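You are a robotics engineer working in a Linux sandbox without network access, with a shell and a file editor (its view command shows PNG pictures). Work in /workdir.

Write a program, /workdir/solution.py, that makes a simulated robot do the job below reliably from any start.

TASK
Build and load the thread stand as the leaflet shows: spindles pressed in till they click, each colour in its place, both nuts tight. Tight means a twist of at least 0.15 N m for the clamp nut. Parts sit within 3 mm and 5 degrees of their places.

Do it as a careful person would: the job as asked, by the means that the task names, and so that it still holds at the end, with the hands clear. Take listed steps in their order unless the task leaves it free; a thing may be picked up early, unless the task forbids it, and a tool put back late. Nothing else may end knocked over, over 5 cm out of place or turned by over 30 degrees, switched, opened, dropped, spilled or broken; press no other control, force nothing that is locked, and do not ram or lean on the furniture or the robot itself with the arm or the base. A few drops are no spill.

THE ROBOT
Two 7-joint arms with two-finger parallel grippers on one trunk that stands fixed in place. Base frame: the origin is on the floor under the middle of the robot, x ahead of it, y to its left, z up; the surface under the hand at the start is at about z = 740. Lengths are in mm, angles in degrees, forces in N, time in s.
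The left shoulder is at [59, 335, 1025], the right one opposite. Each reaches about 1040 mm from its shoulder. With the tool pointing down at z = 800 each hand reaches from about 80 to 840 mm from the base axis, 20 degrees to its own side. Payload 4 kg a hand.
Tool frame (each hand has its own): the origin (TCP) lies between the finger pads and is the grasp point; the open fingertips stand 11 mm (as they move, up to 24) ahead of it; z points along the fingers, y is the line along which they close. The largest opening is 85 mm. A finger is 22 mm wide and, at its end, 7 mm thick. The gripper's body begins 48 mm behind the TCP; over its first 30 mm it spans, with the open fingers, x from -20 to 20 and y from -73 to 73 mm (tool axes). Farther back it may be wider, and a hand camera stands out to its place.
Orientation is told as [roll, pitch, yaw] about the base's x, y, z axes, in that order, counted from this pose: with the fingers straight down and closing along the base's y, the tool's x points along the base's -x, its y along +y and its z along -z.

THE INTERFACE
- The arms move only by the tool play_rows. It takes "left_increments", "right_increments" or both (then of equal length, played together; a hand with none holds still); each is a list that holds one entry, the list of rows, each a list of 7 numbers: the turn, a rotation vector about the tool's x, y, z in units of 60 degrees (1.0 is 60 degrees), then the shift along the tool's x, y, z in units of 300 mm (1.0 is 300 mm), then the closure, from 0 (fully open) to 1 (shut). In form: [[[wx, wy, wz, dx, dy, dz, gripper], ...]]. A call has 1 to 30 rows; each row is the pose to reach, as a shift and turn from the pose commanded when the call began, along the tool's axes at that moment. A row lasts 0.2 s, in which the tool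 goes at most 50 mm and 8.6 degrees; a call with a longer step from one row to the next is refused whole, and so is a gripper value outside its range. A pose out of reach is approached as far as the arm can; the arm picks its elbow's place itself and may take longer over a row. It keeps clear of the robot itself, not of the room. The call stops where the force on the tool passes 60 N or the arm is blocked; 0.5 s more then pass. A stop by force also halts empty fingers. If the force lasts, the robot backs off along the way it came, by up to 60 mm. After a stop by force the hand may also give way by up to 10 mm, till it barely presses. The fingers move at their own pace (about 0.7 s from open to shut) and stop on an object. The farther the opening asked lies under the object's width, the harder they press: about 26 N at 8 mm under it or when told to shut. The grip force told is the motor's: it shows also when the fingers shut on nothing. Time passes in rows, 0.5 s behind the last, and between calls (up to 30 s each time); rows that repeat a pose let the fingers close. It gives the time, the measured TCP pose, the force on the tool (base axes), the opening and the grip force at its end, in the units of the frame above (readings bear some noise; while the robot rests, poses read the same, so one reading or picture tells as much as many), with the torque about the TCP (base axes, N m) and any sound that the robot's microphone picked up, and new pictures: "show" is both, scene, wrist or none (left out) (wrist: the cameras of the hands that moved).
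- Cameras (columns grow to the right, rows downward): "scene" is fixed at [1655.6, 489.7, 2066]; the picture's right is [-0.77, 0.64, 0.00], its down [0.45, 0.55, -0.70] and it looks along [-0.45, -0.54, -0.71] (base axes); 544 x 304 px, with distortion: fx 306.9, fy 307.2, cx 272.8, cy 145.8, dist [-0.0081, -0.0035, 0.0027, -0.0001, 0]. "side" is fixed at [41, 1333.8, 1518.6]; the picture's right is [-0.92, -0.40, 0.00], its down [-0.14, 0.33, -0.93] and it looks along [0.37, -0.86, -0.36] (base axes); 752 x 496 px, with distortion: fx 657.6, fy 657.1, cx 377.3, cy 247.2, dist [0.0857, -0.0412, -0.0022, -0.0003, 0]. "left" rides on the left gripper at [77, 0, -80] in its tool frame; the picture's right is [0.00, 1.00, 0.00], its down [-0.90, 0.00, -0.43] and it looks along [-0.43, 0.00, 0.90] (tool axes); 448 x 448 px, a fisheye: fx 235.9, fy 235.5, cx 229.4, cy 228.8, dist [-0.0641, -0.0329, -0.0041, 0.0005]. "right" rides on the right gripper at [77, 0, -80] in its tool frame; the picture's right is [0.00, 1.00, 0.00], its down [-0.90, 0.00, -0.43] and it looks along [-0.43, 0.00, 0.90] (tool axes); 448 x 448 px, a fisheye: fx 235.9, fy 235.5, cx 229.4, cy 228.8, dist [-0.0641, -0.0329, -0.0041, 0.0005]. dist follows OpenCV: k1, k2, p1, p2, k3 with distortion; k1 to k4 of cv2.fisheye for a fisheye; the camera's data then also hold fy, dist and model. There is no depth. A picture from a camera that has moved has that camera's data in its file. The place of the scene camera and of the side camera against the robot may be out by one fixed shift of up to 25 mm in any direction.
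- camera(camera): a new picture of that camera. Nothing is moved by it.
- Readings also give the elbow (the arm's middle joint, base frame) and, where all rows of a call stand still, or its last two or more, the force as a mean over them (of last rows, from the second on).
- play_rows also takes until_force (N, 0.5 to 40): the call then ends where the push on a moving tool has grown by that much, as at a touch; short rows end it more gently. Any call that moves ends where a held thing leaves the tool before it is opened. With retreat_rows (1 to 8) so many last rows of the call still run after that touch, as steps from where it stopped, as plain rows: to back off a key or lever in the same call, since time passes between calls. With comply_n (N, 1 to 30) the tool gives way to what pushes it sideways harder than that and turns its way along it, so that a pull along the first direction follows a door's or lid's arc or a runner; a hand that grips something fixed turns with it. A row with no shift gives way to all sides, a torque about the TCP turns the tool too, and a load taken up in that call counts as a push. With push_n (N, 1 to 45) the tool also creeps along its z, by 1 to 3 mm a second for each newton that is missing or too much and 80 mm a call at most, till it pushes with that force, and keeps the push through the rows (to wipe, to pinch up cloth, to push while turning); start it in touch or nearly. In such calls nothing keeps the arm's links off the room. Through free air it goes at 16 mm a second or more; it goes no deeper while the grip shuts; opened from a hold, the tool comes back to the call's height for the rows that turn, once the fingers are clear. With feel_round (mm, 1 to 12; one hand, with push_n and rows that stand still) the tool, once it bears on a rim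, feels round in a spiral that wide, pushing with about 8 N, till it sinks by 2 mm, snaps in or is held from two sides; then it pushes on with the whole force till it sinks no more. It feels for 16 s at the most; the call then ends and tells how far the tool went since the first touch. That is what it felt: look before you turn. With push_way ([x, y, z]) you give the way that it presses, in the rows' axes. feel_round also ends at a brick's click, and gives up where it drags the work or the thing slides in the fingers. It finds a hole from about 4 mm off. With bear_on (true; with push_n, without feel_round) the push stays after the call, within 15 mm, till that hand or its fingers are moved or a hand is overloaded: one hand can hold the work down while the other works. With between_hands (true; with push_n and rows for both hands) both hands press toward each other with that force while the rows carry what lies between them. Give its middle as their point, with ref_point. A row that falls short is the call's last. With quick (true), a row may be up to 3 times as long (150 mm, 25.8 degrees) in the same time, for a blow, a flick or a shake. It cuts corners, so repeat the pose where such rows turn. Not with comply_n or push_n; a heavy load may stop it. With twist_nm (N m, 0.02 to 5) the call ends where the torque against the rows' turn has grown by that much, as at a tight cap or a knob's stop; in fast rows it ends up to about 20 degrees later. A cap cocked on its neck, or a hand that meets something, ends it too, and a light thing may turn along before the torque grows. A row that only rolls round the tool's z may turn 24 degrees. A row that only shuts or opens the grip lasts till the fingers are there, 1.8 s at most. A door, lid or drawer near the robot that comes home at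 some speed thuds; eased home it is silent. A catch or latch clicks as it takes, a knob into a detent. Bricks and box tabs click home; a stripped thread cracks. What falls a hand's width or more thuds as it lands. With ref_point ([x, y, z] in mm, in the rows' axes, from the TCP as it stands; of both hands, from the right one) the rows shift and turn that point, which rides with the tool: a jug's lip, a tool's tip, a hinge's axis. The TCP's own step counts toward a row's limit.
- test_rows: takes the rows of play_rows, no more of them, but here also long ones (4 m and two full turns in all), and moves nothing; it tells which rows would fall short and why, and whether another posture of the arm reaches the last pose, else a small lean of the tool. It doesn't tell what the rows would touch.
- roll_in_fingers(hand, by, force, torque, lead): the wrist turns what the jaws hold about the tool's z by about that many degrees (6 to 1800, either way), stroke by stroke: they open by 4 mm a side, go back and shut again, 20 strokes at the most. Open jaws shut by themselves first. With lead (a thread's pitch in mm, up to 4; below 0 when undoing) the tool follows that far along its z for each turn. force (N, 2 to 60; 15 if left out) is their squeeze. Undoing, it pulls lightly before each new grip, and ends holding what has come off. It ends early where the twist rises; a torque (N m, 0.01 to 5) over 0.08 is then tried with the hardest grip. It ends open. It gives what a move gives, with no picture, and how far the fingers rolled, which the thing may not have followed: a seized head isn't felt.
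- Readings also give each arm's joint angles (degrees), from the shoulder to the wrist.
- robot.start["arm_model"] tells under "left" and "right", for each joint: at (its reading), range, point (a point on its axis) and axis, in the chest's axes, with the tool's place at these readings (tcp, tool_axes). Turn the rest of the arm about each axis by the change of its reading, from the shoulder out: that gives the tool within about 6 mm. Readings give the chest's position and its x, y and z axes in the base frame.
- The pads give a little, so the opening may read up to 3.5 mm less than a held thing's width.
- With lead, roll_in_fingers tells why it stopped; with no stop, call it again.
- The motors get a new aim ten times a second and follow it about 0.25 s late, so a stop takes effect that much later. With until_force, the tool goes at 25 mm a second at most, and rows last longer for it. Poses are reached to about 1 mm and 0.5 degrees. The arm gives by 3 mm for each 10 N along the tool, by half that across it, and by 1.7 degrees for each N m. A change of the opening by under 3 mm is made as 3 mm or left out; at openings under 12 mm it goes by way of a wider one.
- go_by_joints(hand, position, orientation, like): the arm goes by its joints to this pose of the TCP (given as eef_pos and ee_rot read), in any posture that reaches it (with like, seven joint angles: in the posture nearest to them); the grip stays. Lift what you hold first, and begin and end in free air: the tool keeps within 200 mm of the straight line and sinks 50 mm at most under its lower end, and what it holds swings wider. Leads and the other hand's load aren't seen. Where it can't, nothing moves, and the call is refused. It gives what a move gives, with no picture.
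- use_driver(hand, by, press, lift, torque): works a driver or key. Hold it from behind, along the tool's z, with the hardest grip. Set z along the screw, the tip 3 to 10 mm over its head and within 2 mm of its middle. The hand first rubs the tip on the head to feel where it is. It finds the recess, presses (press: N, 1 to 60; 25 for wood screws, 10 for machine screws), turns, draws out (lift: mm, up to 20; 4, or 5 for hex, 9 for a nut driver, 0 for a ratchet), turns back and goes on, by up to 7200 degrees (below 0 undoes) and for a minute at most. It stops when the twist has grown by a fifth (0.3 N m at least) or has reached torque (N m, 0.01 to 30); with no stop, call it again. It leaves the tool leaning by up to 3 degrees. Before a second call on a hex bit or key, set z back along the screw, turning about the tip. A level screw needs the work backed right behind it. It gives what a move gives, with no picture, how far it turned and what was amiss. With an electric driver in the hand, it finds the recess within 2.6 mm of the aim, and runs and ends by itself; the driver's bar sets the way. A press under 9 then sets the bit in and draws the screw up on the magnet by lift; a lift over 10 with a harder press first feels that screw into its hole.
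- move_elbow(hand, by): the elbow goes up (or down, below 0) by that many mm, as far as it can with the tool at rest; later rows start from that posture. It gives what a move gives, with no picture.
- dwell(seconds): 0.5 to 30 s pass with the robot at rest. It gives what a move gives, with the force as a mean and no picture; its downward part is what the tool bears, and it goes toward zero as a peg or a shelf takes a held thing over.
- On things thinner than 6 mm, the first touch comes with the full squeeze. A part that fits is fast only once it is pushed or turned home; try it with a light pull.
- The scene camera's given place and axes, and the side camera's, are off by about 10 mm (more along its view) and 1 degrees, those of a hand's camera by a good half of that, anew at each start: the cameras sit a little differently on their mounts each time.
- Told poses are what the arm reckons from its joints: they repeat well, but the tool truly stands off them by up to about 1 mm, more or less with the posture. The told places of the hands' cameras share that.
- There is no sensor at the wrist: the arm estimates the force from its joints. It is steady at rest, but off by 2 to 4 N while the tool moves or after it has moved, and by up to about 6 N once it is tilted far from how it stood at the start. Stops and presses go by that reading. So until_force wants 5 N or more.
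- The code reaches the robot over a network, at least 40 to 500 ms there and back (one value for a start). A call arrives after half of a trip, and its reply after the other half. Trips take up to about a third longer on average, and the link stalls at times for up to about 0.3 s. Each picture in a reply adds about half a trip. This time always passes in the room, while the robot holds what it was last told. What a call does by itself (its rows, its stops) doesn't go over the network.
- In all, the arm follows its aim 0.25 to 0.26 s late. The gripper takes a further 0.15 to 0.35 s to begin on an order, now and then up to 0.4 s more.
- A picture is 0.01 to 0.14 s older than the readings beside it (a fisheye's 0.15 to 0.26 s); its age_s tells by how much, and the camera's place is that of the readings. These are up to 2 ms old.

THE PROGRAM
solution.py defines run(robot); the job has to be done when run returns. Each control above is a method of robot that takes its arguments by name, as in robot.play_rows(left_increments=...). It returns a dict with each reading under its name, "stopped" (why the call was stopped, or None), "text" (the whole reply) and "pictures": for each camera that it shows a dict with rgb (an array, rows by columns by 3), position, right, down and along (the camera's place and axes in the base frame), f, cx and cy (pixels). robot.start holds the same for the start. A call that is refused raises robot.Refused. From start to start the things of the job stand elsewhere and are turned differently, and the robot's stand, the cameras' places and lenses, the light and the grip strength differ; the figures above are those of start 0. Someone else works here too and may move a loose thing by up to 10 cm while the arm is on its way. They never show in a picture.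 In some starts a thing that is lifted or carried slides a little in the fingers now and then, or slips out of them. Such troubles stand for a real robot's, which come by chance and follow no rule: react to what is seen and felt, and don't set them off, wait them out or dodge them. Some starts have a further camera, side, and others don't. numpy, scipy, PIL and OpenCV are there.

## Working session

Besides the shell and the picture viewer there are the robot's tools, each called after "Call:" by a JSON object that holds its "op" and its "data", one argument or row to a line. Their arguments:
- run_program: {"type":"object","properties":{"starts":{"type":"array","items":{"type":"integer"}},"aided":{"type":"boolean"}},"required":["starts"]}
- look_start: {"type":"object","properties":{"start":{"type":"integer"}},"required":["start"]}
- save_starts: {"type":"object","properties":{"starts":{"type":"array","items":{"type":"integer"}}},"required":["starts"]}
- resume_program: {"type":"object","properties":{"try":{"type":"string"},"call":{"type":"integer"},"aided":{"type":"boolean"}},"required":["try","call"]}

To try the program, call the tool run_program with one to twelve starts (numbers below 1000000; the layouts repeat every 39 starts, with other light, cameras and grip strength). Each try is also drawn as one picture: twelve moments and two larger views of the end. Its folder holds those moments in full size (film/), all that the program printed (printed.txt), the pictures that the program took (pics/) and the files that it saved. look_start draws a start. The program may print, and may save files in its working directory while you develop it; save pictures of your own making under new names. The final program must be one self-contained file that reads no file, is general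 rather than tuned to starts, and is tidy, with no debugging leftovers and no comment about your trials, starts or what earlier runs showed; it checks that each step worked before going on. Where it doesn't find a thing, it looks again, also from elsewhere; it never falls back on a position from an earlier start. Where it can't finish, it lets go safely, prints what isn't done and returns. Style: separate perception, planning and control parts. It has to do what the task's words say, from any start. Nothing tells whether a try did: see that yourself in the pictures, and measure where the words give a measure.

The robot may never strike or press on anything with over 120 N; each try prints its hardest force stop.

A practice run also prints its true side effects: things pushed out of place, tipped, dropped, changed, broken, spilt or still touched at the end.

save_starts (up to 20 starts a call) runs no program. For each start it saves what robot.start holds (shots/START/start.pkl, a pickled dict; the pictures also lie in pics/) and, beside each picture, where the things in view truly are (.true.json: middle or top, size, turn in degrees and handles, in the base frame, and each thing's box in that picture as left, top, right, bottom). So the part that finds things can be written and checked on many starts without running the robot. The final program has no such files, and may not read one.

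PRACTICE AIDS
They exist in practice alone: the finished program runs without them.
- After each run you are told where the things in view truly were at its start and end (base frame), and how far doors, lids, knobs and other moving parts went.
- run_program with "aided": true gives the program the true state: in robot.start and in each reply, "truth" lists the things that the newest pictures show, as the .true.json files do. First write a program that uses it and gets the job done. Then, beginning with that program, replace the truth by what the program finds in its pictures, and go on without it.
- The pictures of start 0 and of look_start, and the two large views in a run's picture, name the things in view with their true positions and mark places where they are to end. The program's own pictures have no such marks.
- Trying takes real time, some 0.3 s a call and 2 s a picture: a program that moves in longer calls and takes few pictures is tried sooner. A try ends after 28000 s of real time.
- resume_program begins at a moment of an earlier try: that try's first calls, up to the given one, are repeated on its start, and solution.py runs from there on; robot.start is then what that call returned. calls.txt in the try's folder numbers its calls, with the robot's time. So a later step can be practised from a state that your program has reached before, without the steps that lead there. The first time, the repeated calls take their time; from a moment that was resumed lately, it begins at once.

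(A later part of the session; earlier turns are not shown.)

```bash
cd /workdir && cat src/d_motion.py
```

```text
# ======================================================================================
# Planning
# ======================================================================================

HEADROOM = 10.0


class Terrain:
    """The height of everything on the table as seen from above, in cells of a millimetre."""
    CORNER, CELLS = np.array([100, -800]), (1100, 1600)
    SKY, GRAIN = 2000.0, 0.05

    def __init__(self, solids, floor=TABLE):
        heights = np.full(self.CELLS, floor, np.float32)
        for solid in (solid for solid in solids if solid.corners()[:, 2].max() > floor):
            cells = self._cells(solid.corners())
            (x0, y0), (x1, y1) = cells.min(0), cells.max(0) + 1
            starts = grid(np.arange(x0, x1) + self.CORNER[0], np.arange(y0, y1) + self.CORNER[1], [self.SKY])
            window = heights[x0:x1, y0:y1]
            np.maximum(window, self.SKY - solid.entry(starts, -UP).reshape(window.shape), out=window)
        self._widened = {0: np.uint16(heights / self.GRAIN + 0.5)}

    def _cells(self, points):
        return np.clip((points[..., :2] - self.CORNER + 0.5).astype(int), 0, np.subtract(self.CELLS, 1))

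    def height(self, points, reach=0):
        """The greatest height within reach of each point."""
        reach = int(round(reach))
        if reach not in self._widened:
            shape = cv2.MORPH_ELLIPSE if reach < 7 else cv2.MORPH_RECT
            self._widened[reach] = cv2.dilate(self._widened[0], cv2.getStructuringElement(shape, (2 * reach + 1,) * 2))
        cells = self._cells(points)
        return self.GRAIN * self._widened[reach][cells[..., 0], cells[..., 1]]

    def room(self, poses, shape, aside=1.0):
        """How far a shape could still sink from each pose, with its side margins scaled by aside."""
        room = np.full(len(poses), np.inf)
        for points, beside, under in shape:
            for part in np.array_split(np.arange(len(poses)), 1 + len(poses) * len(points) // 200000):
                placed = points @ poses[part, :3, :3].transpose(0, 2, 1) + poses[part, None, :3, 3]
                gaps = placed[..., 2] - self.height(placed, aside * beside)
                room[part] = np.minimum(room[part], gaps.min(1) - under)
        return room


class ArmModel:
    """The kinematics of one arm, from the robot's own description of it."""
    SWIVELS = (0, 15, 30, 45, -15, -30)
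    LOWEST_ELBOW, NEAREST, FARTHEST_ACROSS = 1020.0, 150.0, 270.0

    def __init__(self, start, hand):
        told = start["arm_model"][hand]
        chest = pose_of(start["chest position"], np.transpose(start["chest axes"]))
        self.side = 1 if hand == "left" else -1
        self.at, self.limits = np.array(told["at"]), np.array(told["range"])
        self.points = apply(chest, told["point"])
        self.axes = unit(np.array(told["axis"]) @ chest[:3, :3].T)
        self.tool = chest @ pose_of(told["tcp"], np.transpose(told["tool_axes"]))
        self.shoulder, elbow, wrist = self.points[[1, 3, 5]]
        self.upper, self.fore = norm(elbow - self.shoulder), norm(wrist - elbow)
        self.hand = norm(self.tool[:3, 3] - wrist)
        chain = self._chain(elbow, wrist, self.tool)
        self.signs = np.r_[1, np.sign(dot(chain[1:8], self.axes)), 1][:, None]
        self.offsets = self.at - self._twists(chain * self.signs)

    def _chain(self, elbow, wrist, tool):
        """The seven joint axes up to their signs, between a fixed and a tool-borne direction."""
        upper, fore, ahead = unit(elbow - self.shoulder), unit(wrist - elbow), tool[..., :3, 2]
        links = [X, self.axes[0], unit(cross(self.axes[0], upper)), upper,
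                 unit(cross(upper, fore)), fore, unit(cross(fore, ahead)), ahead,
                 tool[..., :3, 0]]
        return np.stack(np.broadcast_arrays(*links), axis=-2)

    @staticmethod
    def _twists(chain):
        return angle_about(chain[..., 1:8, :], chain[..., :7, :], chain[..., 2:, :])

    def forward(self, joints):
        """The tool's pose, and a point on each joint's axis and that axis."""
        motion, points, axes = np.eye(4), [], []
        for point, axis, change in zip(self.points, self.axes, joints - self.at):
            points.append(apply(motion, point))
            axes.append(motion[:3, :3] @ axis)
            motion = motion @ turn_about(point, axis, change)
        return motion @ self.tool, np.array(points), np.array(axes)

    def settle(self, joints, tool, steps=3):
        """The joints nearest to the given ones that put the tool at a pose, as the robot finds them."""
        for _ in range(steps):
            now, points, axes = self.forward(joints)
            jacobian = np.vstack([cross(axes, now[:3, 3] - points).T / 1000, axes.T])
            miss = np.r_[(tool - now)[:3, 3] / 1000, np.radians(turn_vector(tool @ inverse(now)))]
            joints = joints + np.degrees(np.linalg.pinv(jacobian) @ miss)
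        return joints

    def spare(self, joints):
        """How many degrees the tightest joint has left, before a limit or a stretched posture."""
        left = np.minimum(joints - self.limits[:, 0], self.limits[:, 1] - joints).min(-1)
        return np.minimum.reduce([left, joints[..., 3] - 12, np.abs(joints[..., 5]) - 12])

    def can_follow(self, joints, poses):
        """Whether the arm gets through the poses within its limits and with its elbow high."""
        for pose in poses:
            before, joints = joints, self.settle(joints, pose, steps=2)
            if (self.spare(joints) < min(3, self.spare(before) - 1) or np.abs(joints - before).max() > 40
                    or self.forward(joints)[1][3, 2] < self.LOWEST_ELBOW):
                return False
        return True

    def upright(self, x, outward, z):
        """A pose on the arm's own side with the tool straight down and all joints far from their limits."""
        return pose_of((x, self.side * outward, z), turn(UP, 90 * self.side)[:3, :3] @ TOOL_DOWN)

    def excess(self, tools):
        """How much farther out the wrist would be than it can with the elbow still bent."""
        return norm(tools[:, :3, 3] - self.hand * tools[:, :3, 2] - self.shoulder) - 0.98 * (self.upper + self.fore)

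    def within_reach(self, tools):
        """The poses, each leaned about its TCP by as much as it takes to keep the elbow bent."""
        tools = np.array(tools)
        for _ in range(3):
            axes = unit(cross(tools[:, :3, 2], tools[:, :3, 3] - self.shoulder))
            lean = axes * np.maximum(self.excess(tools), 0)[:, None] / self.hand
            tools[:, :3, :3] = Rotation.from_rotvec(lean).as_matrix() @ tools[:, :3, :3]
        return tools

    def postures(self, tools, swivel):
        """Joints and elbow heights for tool poses, with the elbow swung outward by swivel."""
        wrist = tools[..., :3, 3] - self.hand * tools[..., :3, 2]
        span, line = norm(wrist - self.shoulder)[..., None], unit(wrist - self.shoulder)
        along = (self.upper ** 2 - self.fore ** 2 + span ** 2) / (2 * span)
        outward = unit(cross(UP, line))
        angle = np.radians(swivel)
        bend = np.cos(angle) * cross(line, outward) + np.sin(angle) * self.side * outward
        elbow = self.shoulder + along * line + np.sqrt(np.maximum(self.upper ** 2 - along ** 2, 1)) * bend
        joints = self._twists(self._chain(elbow, wrist, tools) * self.signs) + self.offsets
        return (joints + 180) % 360 - 180, elbow[..., 2]

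    def solve(self, tools, then=(), swivels=SWIVELS):
        """For each pose the best joints and their cost, which is infinite out of reach.

        The arm must be able to go on from there to the matching poses in then.
        """
        tools = np.array([tools, *then])
        best, cost = np.zeros((tools.shape[1], 7)), np.full(tools.shape[1], np.inf)
        ends = np.vstack([tools[..., :3, 3], tools[..., :3, 3] - self.hand * tools[..., :3, 2]])
        crowded = ((ends[..., 0] < self.NEAREST) | (self.side * ends[..., 1] < -self.FARTHEST_ACROSS)).any(0)
        for swivel in swivels:
            joints, heights = self.postures(tools, swivel)
            spare, height = self.spare(joints).min(0), heights[0]
            value = abs(swivel - 7) / 40 + np.maximum(24 - spare, 0) / 8 + np.maximum(1140 - height, 0) / 60
            flips = np.abs(joints - joints[0]).max((0, 2)) > 60
            value[crowded | flips | (spare < 5) | (height < self.LOWEST_ELBOW + 40)] = np.inf
            better = value < cost
            best[better], cost[better] = joints[0, better], value[better]
        return best, cost


def in_steps(poses, shift=40.0, angle=7.5, roll=20.0):
    """The poses that follow the first, thinned out or filled in to steps of at most these sizes."""
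    def size(start, end):
        rotation = turn_vector(inverse(start) @ end)
        is_roll = norm(rotation[:2]) < 0.02 and norm((end - start)[:3, 3]) < 3
        return max(norm((end - start)[:3, 3]) / shift, norm(rotation) / (roll if is_roll else angle))

    steps = []
    for start, end in zip(poses, poses[1:]):
        count = max(1, int(np.ceil(size(start, end) - 1e-6)))
        steps += [blend(start, end, (i + 1) / count) for i in range(count)]
    return steps


def in_free_air(model, pose, shape, terrain, room=60.0):
    """The pose raised till the shape has so much room under it."""
    lack = max(0.0, room - terrain.room(pose[None], shape, aside=2.0)[0])
    return model.within_reach([shifted(pose, lack * UP)])[0]


def way_over(model, poses, shape, terrain):
    """The poses raised so that the shape clears the terrain, with a lift before and a descent after."""
    poses = np.array(poses)
    heights = poses[:, 2, 3]
    needed = heights - terrain.room(poses, shape, aside=2.0) + HEADROOM
    needed = np.maximum(ndimage.maximum_filter1d(needed, 3), heights)
    level = np.minimum(np.maximum.accumulate(needed), np.maximum.accumulate(needed[::-1])[::-1])
    lift, descent = (shifted(np.tile(poses[end], (4, 1, 1)), np.outer(np.arange(4) / 4 * (level - heights)[end], UP))
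                     for end in (0, -1))
    way = model.within_reach([*lift[1:], *shifted(poses, np.outer(level - heights, UP)), *descent[:0:-1]])
    return [poses[0], *way, poses[-1]]


def route(model, joints, start, goal, shape, terrain, then=()):
    """Steps that take the tool over the terrain to the goal, or None if this posture leads nowhere.

    The arm must be able to go on from there through the poses in then.
    """
    joints = model.settle(joints, start)
    ends, costs = zip(*(model.solve(goal[None], swivels=[swivel]) for swivel in model.SWIVELS))
    ends, costs = np.vstack(ends), np.concatenate(costs)
    costs += np.abs(ends - joints).max(1) / 60
    for end in ends[np.argsort(costs)[:min(3, np.isfinite(costs).sum())]]:
        end = model.settle(end, goal)
        count = max(np.abs(end - joints).max() / 2, norm((goal - start)[:3, 3]) / 8, 2)
        shares = spread(0, 1, 1 / count)
        curved = np.array([model.forward(joints + share * (end - joints))[0] for share in shares])
        curved[0], curved[-1] = start, goal
        straight = curved.copy()
        straight[:, :3, 3] = start[:3, 3] + np.outer(shares, (goal - start)[:3, 3])
        for poses in (straight, curved):
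            steps = in_steps(thinned(way_over(model, poses, shape, terrain)))
            if model.can_follow(joints, steps + in_steps([goal, *then])):
                return steps
    return None


def thinned(poses):
    """As few of the poses as still keep to their path."""
    kept, passed = [poses[0]], []
    for pose, following in zip(poses[1:], poses[2:]):
        passed.append(pose)
        line = (following - kept[-1])[:3, 3]
        aside = norm(cross(np.array(passed)[:, :3, 3] - kept[-1][:3, 3], unit(line))).max()
        if norm(line) > 40 or aside > 1.5 or norm(turn_vector(inverse(kept[-1]) @ following)) > 7.5:
            kept.append(pose)
            passed = []
    return kept + [poses[-1]]


def viewpoint(model, joints, target, distance, terrain, sight=-UP, yaws=range(0, 360, 15)):
    """A tool pose that puts the camera at a distance from the target, looking along sight if it can."""
    outward = unit((target - model.shoulder) * (1, 1, 0))
    tools, costs = [], []
    for lean, extra, yaw in grid((0, 0.2, 0.4, 0.7), (0, 50, 100), yaws):
        ahead = unit(unit(sight) + lean * outward)
        tilt = turn(unit(cross(-UP, ahead)), angle_between(-UP, ahead))
        rotation = (tilt @ turn(UP, yaw))[:3, :3] @ TOOL_DOWN
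        tools.append(pose_of(target - (distance + extra) * ahead - rotation @ LENS_IN_TOOL, rotation))
        costs.append(4 * lean + extra / 40)
    tools = np.array(tools)
    ends, effort = model.solve(tools)
    costs = costs + effort + np.abs(ends - joints).max(1) / 60
    for index in np.argsort(costs)[:np.isfinite(costs).sum()]:
        if terrain.room(tools[[index]], hand_shape(FULL_GAP), aside=2.0)[0] > HEADROOM:
            return tools[index]
    return None
```

```bash
cd /workdir && cat src/d_grasp.py src/c_scene.py
```

```text
BACK_OFF, HOVER, STEEPEST = 35.0, 35.0, 72.0
# Ever tighter ways to work: the room between each open finger and the thing, a scale for the side margins, a cost.
TIGHTNESS = ((7.0, 2.4, 0.0), (7.0, 1.6, 0.6), (7.0, 1.0, 1.5), (4.5, 1.0, 3.0), (3.0, 0.4, 7.0))


@lru_cache(maxsize=None)
def holds_on(kind, grip):
    """Tool poses in a kind's frame, by lean and offset, and their costs: infinite where the pads bear badly."""
    tip, along = fingertip(grip.width), spread(*grip.span, 0.5)
    lines = grid(spread(-grip.flat, grip.flat, 5), (0,), along)
    skin = apply(inverse(grip.frame), kind.skin)
    wide = np.abs(skin[:, 1]) > grip.width / 2 + 1.2
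    on_pad = grid(spread(-21, 21, 3), (0,), tip - spread(-8, 26, 2))
    poses, costs = [], []
    for lean in spread(-150, 150, 10):
        pose = shifted(turn(Y, 180 + lean), lines.mean(0))
        x, _, z = (apply(inverse(pose), lines) + on_pad[:, None]).T
        bearing = ramp(np.minimum.reduce([PAD_WIDTH / 2 - np.abs(x), tip - z, z - tip + PAD_LENGTH]), 0, 4)
        share = bearing.reshape(-1, len(along), len(on_pad)).sum(1).max(0) / min(len(along), 40)
        aside = np.abs((bearing * x).sum(0)) / (bearing.sum(0) + 0.1)
        points = apply(inverse(pose), skin) + on_pad[:, None]
        fouls = (np.abs(points[:, wide, 0]) < PAD_WIDTH / 2 + 2.5) & (points[:, wide, 2] < tip + 2.5)
        fouls = fouls.any(1) | (points[..., 2] < -30).any(1) | (share < 0.42)
        poses.append(grip.frame @ shifted(np.tile(pose, (len(on_pad), 1, 1)), -on_pad @ pose[:3, :3].T))
        costs.append(np.where(fouls, np.inf, grip.cost + 3 * np.maximum(1.2 - share, 0) + aside / 5))
    return np.array(poses), np.array(costs)


def is_axial(holds):
    """Whether the tool's z lies on the held thing's axis."""
    return (holds[..., 2, 2] < -0.999) & (norm(holds[..., :2, 3]) < 1.4)


def awkwardness(tools):
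    """A cost for leaning the tool, and more so for fingers that do not close on the level."""
    lean = angle_between(tools[..., :3, 2], -UP)
    return np.where(lean < STEEPEST, (lean / 45) ** 2 + 3 * np.abs(tools[..., 2, 1]), np.inf)


def backed_off(tool, by=BACK_OFF):
    return tool @ pose_of(-by * UP)


def room_to_work(terrain, tool, width, opening, aside):
    """How much lower the tool could be and still come in open, close on a width, open again and leave."""
    way_in = np.array([backed_off(tool, by) for by in spread(0, BACK_OFF, 18)])
    return min(terrain.room(way_in, hand_shape(opening), aside).min(),
               terrain.room(tool[None], hand_shape(width), aside)[0])


def hover_over(model, tool, terrain):
    """Where the hand, wide open, has a good look at the place where it grips."""
    hover = shifted(backed_off(tool), HOVER * UP)
    lack = max(0.0, -terrain.room(hover[None], hand_shape(FULL_GAP), aside=1.5)[0])
    return model.within_reach([shifted(hover, lack * UP)])[0]


@dataclass
class Stop:
    """One end of a move: the thing's pose there, and how wide the fingers may open."""
    pose: np.ndarray
    opening: float


@dataclass
class Move:
    """A thing carried by one hand. The hold is the tool's pose in the thing's frame."""
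    thing: Thing
    hand: str
    grip: Grip
    hold: np.ndarray
    start: Stop
    end: Stop
    cost: float = 0.0
    rest: np.ndarray = None         # where it comes to rest if it is only set down
    slide: float = 28.0             # room that is kept under it, as it may slide in the fingers

    @property
    def shape(self):
        return (*hand_shape(self.grip.width), (apply(inverse(self.hold), self.thing.kind.skin), 4.0, self.slide))

    def lack_of_room(self, stop, terrain):
        return max(0.0, -room_to_work(terrain, stop.pose @ self.hold, self.grip.width, stop.opening, aside=0.4))

    def rise(self, model, terrain):
        """How far above its end the carrying stops: with the room for sliding, as far as the arm reaches."""
        tool = self.end.pose @ self.hold
        full = max(0.0, -terrain.room(tool[None], self.shape[-1:])[0]) + 6
        rises = np.outer(spread(full, max(full - self.slide + 2, 6), 7), UP)
        return rises[np.isfinite(model.solve(np.array([shifted(tool, rise) for rise in rises]))[1]).argmax()]

    def adapt(self, terrain):
        """Aims anew at the thing, which has been seen again. Returns whether the move still suits it."""
        aim = self.start.pose @ self.hold
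        self.start.pose = self.thing.like(self.start.pose)
        change, lack = inverse(aim) @ self.start.pose @ self.hold, self.lack_of_room(self.start, terrain)
        self.hold = shifted(self.hold, lack * self.start.pose[2, :3])
        return lack < 3 and norm(change[:3, 3]) < 12 and norm(turn_vector(change)) < 10

    def close_at(self, tool):
        """Notes where the fingers truly closed; they centre the thing between them."""
        self.hold = self.hold @ pose_of(apply(inverse(self.start.pose @ self.hold), tool[:3, 3]) * (1, 0, 1))


class Reach:
    """What it costs each hand to have a thing in its fingers: by hand, site, twin, lean and offset."""

    def __init__(self, planner, width, stances, holds, is_open):
        self.terrain, self.width, self.stances = planner.terrain, width, stances
        self.tools = stances[:, :, None, None] @ holds
        costs = np.where(is_open, awkwardness(self.tools), np.inf)
        is_open, (room, aside, _) = np.isfinite(costs), TIGHTNESS[-1]
        clears = self.terrain.room(self.tools[is_open], hand_shape(width + 2 * room, coarse=True), aside) > 0
        costs[is_open] += np.where(clears, 0, np.inf)
        is_open = np.isfinite(costs).any(-1)
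        self.costs, tools = np.array([costs] * len(HANDS)), self.tools[is_open][:, 0]
        onward = [shifted(tools, (2 * planner.kind.caught + 12) * UP), backed_off(tools)]
        for model, costs in zip(planner.models, self.costs):
            effort = model.solve(tools, then=[*onward, model.within_reach(shifted(onward[1], HOVER * UP))])[1]
            costs[is_open] += (effort + planner.distrust(tools))[:, None]
        self.least, self.openings = self.costs.min(2), {}

    def best(self, hand, site, lean, offset):
        """The stop at the cheapest twin, if that has had its close check. Otherwise it gets that now."""
        site = min(site, len(self.stances) - 1)
        twin = self.costs[hand, site, :, lean, offset].argmin()
        entry, extra = (site, twin, lean, offset), np.inf
        if entry in self.openings:
            return Stop(self.stances[site, twin], self.openings[entry])
        for room, aside, cost in TIGHTNESS:
            if room_to_work(self.terrain, self.tools[entry], self.width, self.width + 2 * room, aside) > 0:
                self.openings[entry], extra = self.width + 2 * room, cost
                break
        self.costs[(slice(None), *entry)] += extra
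        self.least[:, site] = self.costs[:, site].min(1)
        return None


class Leg:
    """The ways to carry a thing in one grip between two sets of stances, each by site and twin."""
    OFFSETS = 6

    def __init__(self, planner, grip, starts, ends, axial=False, hold=None):
        self.thing, self.grip = planner.thing, grip
        holds, costs = holds_on(self.thing.kind, grip) if hold is None else (hold[None, None], np.zeros((1, 1)))
        ranks = np.where(is_axial(holds) | (not axial), costs, np.inf)
        for stances in (starts, ends):
            samples, is_open = stances[::-(-len(stances) // 8)].reshape(-1, 1, 4, 4), np.isfinite(ranks)
            ranks[is_open] += self._fingertip_costs(planner.terrain, samples @ holds[is_open]).min(0)
        chosen = np.arange(len(holds))[:, None], np.argsort(ranks, axis=1)[:, :self.OFFSETS]
        self.holds, self.costs = holds[chosen], costs[chosen] + planner.hand_costs[:, None, None, None]
        self.ends = [Reach(planner, grip.width, stances, self.holds, np.isfinite(ranks[chosen]))
                     for stances in (starts, ends)]

    def _fingertip_costs(self, terrain, tools):
        """A quick guess at the cost of each tool pose, from the room at its fingertips alone."""
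        leaning, costs = awkwardness(tools), np.full(tools.shape[:-2], np.inf)
        is_open = np.isfinite(leaning)
        for room, aside, cost in TIGHTNESS[::-2]:
            inner, outer = self.grip.width / 2, self.grip.width / 2 + room + 7.5
            tips = grid((-PAD_WIDTH / 2, PAD_WIDTH / 2), (-outer, -inner, inner, outer), [fingertip(self.grip.width)])
            is_open[is_open] = terrain.room(tools[is_open], [(tips, *FINGER_MARGINS)], aside) > 0
            costs[is_open] = leaning[is_open] + cost
        return costs

    def totals(self):
        """The costs by hand, site, lean and offset."""
        return self.ends[0].least + self.ends[1].least + self.costs

    def move(self, site):
        """The cheapest move for a site, or None if that was still to be checked."""
        totals = self.totals()[:, site]
        hand, lean, offset = np.unravel_index(totals.argmin(), totals.shape)
        stops = [reach.best(hand, site, lean, offset) for reach in self.ends]
        return Move(self.thing, HANDS[hand], self.grip, self.holds[lean, offset], *stops) if all(stops) else None


def cheapest(moves):
    return min(filter(None, moves), key=lambda move: move.cost, default=None)


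class Planner:
    """Finds how one thing gets to its place, or to a free spot on the mat."""
    DETOUR = 3.0

    def __init__(self, thing, terrain, models, hand_costs, failed=()):
        self.thing, self.kind, self.terrain, self.models = thing, thing.kind, terrain, models
        self.hand_costs = np.array(hand_costs)
        self.tried = [stop.pose @ move.hold for move in failed for stop in (move.start, move.end)]
        level = axis_pose(thing.pose[:3, 3], thing.pose[:3, 2])
        self.starts = (thing.like(level) @ self.kind.symmetries)[None]

    def distrust(self, tools):
        """Costs for the tool poses that are like those of moves that have failed."""
        return sum(2.0 * (norm(tools[:, :3, 3] - pose[:3, 3]) < 40) * (dot(tools[:, :3, :3], pose[:3, :3]).sum(1) > 2.9)
                   for pose in self.tried)

    def direct(self, place):
        """The move that takes the thing straight to its place, or None."""
        return self._first_of([self._last_leg(self.starts, place)])

    def by_detour(self, place, limit):
        """A move that sets the thing down where it is easier to take on, for a cost under the limit, or None."""
        best = None
        for ends, rests, costs in self._sites(place[:3, 3]):
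            is_halfway = self.kind.reversible and rests[0, 0, 2, 2] < 0.5
            onward = [] if is_halfway else [self._last_leg(rests, place)]
            costs = costs + self.DETOUR + 12 * is_halfway
            for grip in self.kind.grips:
                if limit > costs.min() + grip.cost + 3:
                    best = self._first_of([Leg(self, grip, self.starts, ends), *onward], costs, rests, limit) or best
                    limit = best.cost if best else limit
        return best

    def aside(self, shunned):
        """A move that sets the thing down far from the shunned points, or None."""
        return cheapest(self._first_of([Leg(self, self.kind.grips[0], self.starts, ends)], costs, rests)
                        for ends, rests, costs in self._sites(self.thing.middle, shunned))

    def as_held(self, move):
        """A move that sets the thing down in the hold that it has in another move, or None."""
        return cheapest(self._first_of([Leg(self, move.grip, ends, ends, hold=move.hold)], costs, rests)
                        for ends, rests, costs in self._sites(move.end.pose[:3, 3]))

    def _last_leg(self, starts, place):
        ends = place @ self.kind.symmetries[:len(self.kind.symmetries) // (1 + self.kind.reversible)]
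        return Leg(self, self.kind.grips[0], starts, ends[None], axial=self.kind is NUT)

    @staticmethod
    def _first_of(legs, costs=0.0, rests=None, limit=np.inf):
        """The first leg's move for the site at which the legs together cost least, or None."""
        while True:
            totals = costs + sum(leg.totals().min((0, 2, 3)) for leg in legs)
            site = totals.argmin()
            if totals[site] >= limit:
                return None
            moves = [leg.move(site) for leg in legs]
            if all(moves):
                return replace(moves[0], cost=totals[site], rest=None if rests is None else rests[site, 0])

    def _sites(self, near, shunned=()):
        """For each way to set the thing down: by site and twin where it is let go and where it rests, and costs."""
        both_ways = np.array([np.eye(4), turn(UP, 180)])
        for let_go, rest in self.kind.set_down:
            reach = norm(apply(resting(self.kind, rest, 0), self.kind.vertices)[:, :2]).max()
            spots = self._free_spots(reach + 8, near, shunned)
            sites = [(spot, azimuth) for spot in spots for azimuth in range(0, 360, 20)]
            if sites:
                ends, rests = (np.array([shifted(resting(self.kind, tilt, azimuth), spot) @ both_ways
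                                         for spot, azimuth in sites]) for tilt in (let_go, rest))
                far = np.array([norm(spot - self.thing.middle) + norm(spot - near) for spot, _ in sites])
                yield shifted(ends, UP), rests, far / 1000 + (let_go - rest) / 40

    def _free_spots(self, reach, near, shunned, count=10):
        """Spots on the mat, well apart, that are free within reach and have the most room around that."""
        spots = near * (1, 1, 0) + grid(spread(-300, 300, 13), spread(-600, 600, 15), (MAT_TOP,))
        is_free = np.abs(self.terrain.height(spots, reach) - MAT_TOP) < 1.5
        for offset in (reach + 25) * circle(8):
            is_free &= self.terrain.height(spots + offset) > MAT_TOP - 1.5
        for point in shunned:
            is_free &= norm((spots - point)[:, :2]) > 200
        room = -sum(np.sqrt(np.abs(self.terrain.height(spots, reach + more) - MAT_TOP)) for more in (20, 45, 80)) / 8
        upright = shifted(np.tile(pose_of(rotation=TOOL_DOWN), (len(spots), 1, 1)), spots + 30 * UP)
        is_free &= np.any([model.excess(upright) < -30 for model in self.models], axis=0)
        merit, chosen = np.where(is_free, room - norm(spots - near) / 200, -np.inf), []
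        while len(chosen) < count and np.isfinite(merit.max()):
            chosen.append(spots[merit.argmax()])
            merit[norm(spots - chosen[-1]) < 85] = -np.inf
        return chosen


class Tactics:
    """Chooses the moves for one step from what the scene knows, and other ones after setbacks."""
    EASY, EASY_DETOUR, TOO_TIGHT = 8.0, 11.0, 16.0

    def __init__(self, scene, models):
        self.scene, self.models = scene, models
        self.failed = []        # the moves that have not worked

    def _planner(self, thing, hand_costs, without=()):
        terrain = Terrain(self.scene.solids(thing, *without))
        return Planner(thing, terrain, self.models, hand_costs, self.failed)

    def _best(self, things, place, hand_costs, without=()):
        best = cheapest(self._planner(thing, hand_costs, without).direct(place) for thing in things)
        for thing in things:
            cost = best.cost if best else np.inf
            if cost > (self.EASY if best and best.rest is None else self.EASY_DETOUR):
                best = self._planner(thing, hand_costs, without).by_detour(place, cost) or best
        return best

    def _crowding(self, thing):
        """The loose parts that are nearer to a thing than they are high, the worst first."""
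        def room(other):
            return norm((other.middle - thing.middle)[:2]) - 2 * (other.middle[2] - MAT_TOP)

        return sorted((other for other in self.scene.loose if other is not thing and room(other) < 25), key=room)

    def next_move(self, things, place, busy_hand):
        """The move that brings one of the things nearer to a place, or that makes room for it, or None."""
        hand_costs = [0.5 * (hand != busy_hand) + sum(move.hand == hand for move in self.failed[1:]) for hand in HANDS]
        things = [thing for thing in things if self.scene.is_on_base(thing)] or things
        best = self._best(things, place, hand_costs)
        cost, thing = (best.cost, best.thing) if best else (np.inf, things[0])
        crowding = self._crowding(thing)
        if crowding and cost > self.TOO_TIGHT + len(self.failed) / 2:
            eased = self._best([thing], place, hand_costs, without=crowding)
            if eased and eased.cost < cost - 4:
                return self._planner(crowding[0], hand_costs).aside([thing.middle, self.scene.base[:3, 3]]) or best
        return best

    def way_to_drop_off(self, move):
        """How the hand gets rid of what it holds in a move: on a free spot, or else where it came from."""
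        way = self._planner(move.thing, [0 if hand == move.hand else np.inf for hand in HANDS]).as_held(move)
        return replace(way or replace(move, end=move.start, rest=move.start.pose), slide=55.0)


class Scene:
    """What is known of the table: the base with its fixtures, the loose parts and those that are built in."""
    TABLE_TOP = box((-200, 1400), (-1000, 1000), (TABLE - 40, TABLE))
    WORKPLACE, WORKPLACE_HALF = np.array([550.0, 0.0, MAT_TOP]), (400, 700)

    def __init__(self):
        self.mounts = {hand: np.zeros(6) for hand in HANDS}
        self.base, self.bases = None, {}
        self.loose, self.built = [], []
        self.doubtful = []      # sightings to make do with if no better ones turn up
        self.missed = []        # things that were not to be had where they seemed to be

    def view(self, picture, hand, tool, gap):
        middle = self.WORKPLACE if self.base is None else self.base[:3, 3]
        bench = middle * (1, 1, 0) + grid(spread(-200, 120, 20), spread(-400, 400, 20), (MAT_TOP,))
        return View(picture, hand, tool, gap, self.mounts[hand], bench)

    def placed(self, fixtures):
        return [] if self.base is None else [solid.moved(self.base) for solid in fixtures]

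    def solids(self, *without):
        things = [thing for thing in self.built + self.loose if thing not in without]
        return [self.TABLE_TOP, *self.placed(FIXTURES), *(solid for thing in things for solid in thing.solids)]

    def candidates(self, kind):
        return [thing for thing in self.loose if thing.kind is kind]

    def lacking(self, kind):
        """How many things of a kind are not accounted for."""
        return sum(step.kind is kind for step in STEPS) - sum(thing.kind is kind for thing in self.loose + self.built)

    def lose(self, thing):
        self.loose.remove(thing)
        self.missed.append(thing)

    def doubt(self, thing):
        self.loose.remove(thing)
        self.doubtful.append(thing)

    def make_do(self):
        """Takes the surest of the doubtful sightings for what is still lacking."""
        for thing in surest(self.doubtful):
            is_known = any(map(thing.is_at, self.loose)) or sunk_in(self.solids(), thing.middle[None], -3.0)
            if self.lacking(thing.kind) and not is_known:
                self.loose.append(thing)
        self.doubtful = []

    def is_on_base(self, thing):
        return (np.abs(apply(inverse(self.base), thing.middle)[:2]) < (85, 150)).all()

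    def _base_in(self, views):
        """The base's pose by its outline, and which way round it stands by its orange seat, or None."""
        base = Search(views, self.WORKPLACE, self.WORKPLACE_HALF, step=5.0).footprint(BASE, BASE_TOP)
        poses = base.pose @ BASE.symmetries
        orange = [max(np.mean(view.colours(view.project(apply(pose, SEAT + 12 * circle(12)))) @ (1, 0, -1))
                      for view in views) for pose in poses]
        return poses[np.argmax(orange)] if base.support > 0.3 and np.ptp(orange) > 0.12 else None

    def _rebase(self, base):
        """Takes a new pose of the base; all that is on its mat goes along."""
        for thing in self.loose + self.built:
            thing.pose, thing.views = base @ inverse(self.base) @ thing.pose, []
        self.base = base

    def find_base(self, views):
        """Finds the base roughly. Returns whether it did. The long parts are looked for first in their stores."""
        self.base = self._base_in(views)
        if self.base is not None:
            self.loose = [Thing(kind, self.base @ pose) for kind, pose in STORES]
        return self.base is not None

    def calibrate(self, hand, views):
        """Finds how a hand's camera is mounted and where that hand has the base. Returns whether it did."""
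        result = calibrate([view for view in views if view.hand == hand], self.base)
        if result:
            self.bases[hand], self.mounts[hand] = result
            self._rebase(blend(self.bases[hand], self.base, 0.5 * (len(self.bases) - 1)))
        return bool(result)

    def follow_base(self, views):
        """Notes from one hand's views if the mat has been moved."""
        base, before = self._base_in(views), self.bases[views[0].hand]
        if base is not None and norm(apply(base, SOCKETS) - apply(before, SOCKETS)).max() > 2.5:
            motion = base @ inverse(before)
            self.bases = {hand: motion @ pose for hand, pose in self.bases.items()}
            self._rebase(motion @ self.base)

    def find_parts(self, views, kinds, centre, half, shunned=()):
        """Looks within an area, outside the shunned solids, for what is lacking of these kinds. Returns that."""
        search, known = Search(views, centre, half), len(self.loose)
        search.rule_out([*shunned, *self.placed([HOLDER, *LEAFLET])])
        for thing in self.loose + self.built:
            search.rule_out(thing.solids if thing.middle[2] < LOOSE_TOP + 20 else [])
        floors = [self.TABLE_TOP, *self.placed([MAT, RACK, BASE.solids[0]])]
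        ground = height_under(floors, search.cells + POST_TOP * UP)
        for kind in filter(self.lacking, kinds):
            stored = [self.base @ pose for other, pose in STORES if other is kind]
            hints = [thing.middle * (1, 1, 0) for thing in self.doubtful + self.missed if thing.kind is kind][-6:]
            found = (search.long_things(kind, stored, self.solids()) if kind.is_long
                     else search.round_things(kind, self.lacking(kind), self.solids(), ground, hints))
            for thing in found:
                thing.support -= 0.1 * min(sum(map(thing.is_at, self.missed)), 2)
                self.loose.append(thing)
                search.rule_out(thing.solids if thing.support > LIKELY else [])
        return self.loose[known:]

    def recheck(self, thing, view):
        """Fits a loose thing to a fresh view as well. Returns whether that bears it out."""
        others, views = self.solids(thing), [view, *thing.views[:3]]
        options = [settled(thing, views, others)]
        if options[0].support < SURE and not thing.kind.is_long:
            places = thing.middle * (1, 1, 0) + level_shifts(15)
            options += guesses(thing.kind, views, places, height_under(others, places[::6] + thing.middle[2] * UP))
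        seen = likeliest(options, views, others)
        if seen and fitted(seen, [view], np.full(6, 0.3), others, reaches=(2,)).support > FAINT:
            thing.pose, thing.support, thing.views = seen.pose, seen.support, views
        return view in thing.views

    def shows_in_place(self, thing, views):
        """Whether the views show a part where it is meant to be."""
        seen = fitted(thing, views, (1.5, 1.5, 1.5, 1, 1, 1), self.solids(thing))
        return seen.support > DOUBTFUL and norm(seen.middle - thing.middle) < 3.5
```

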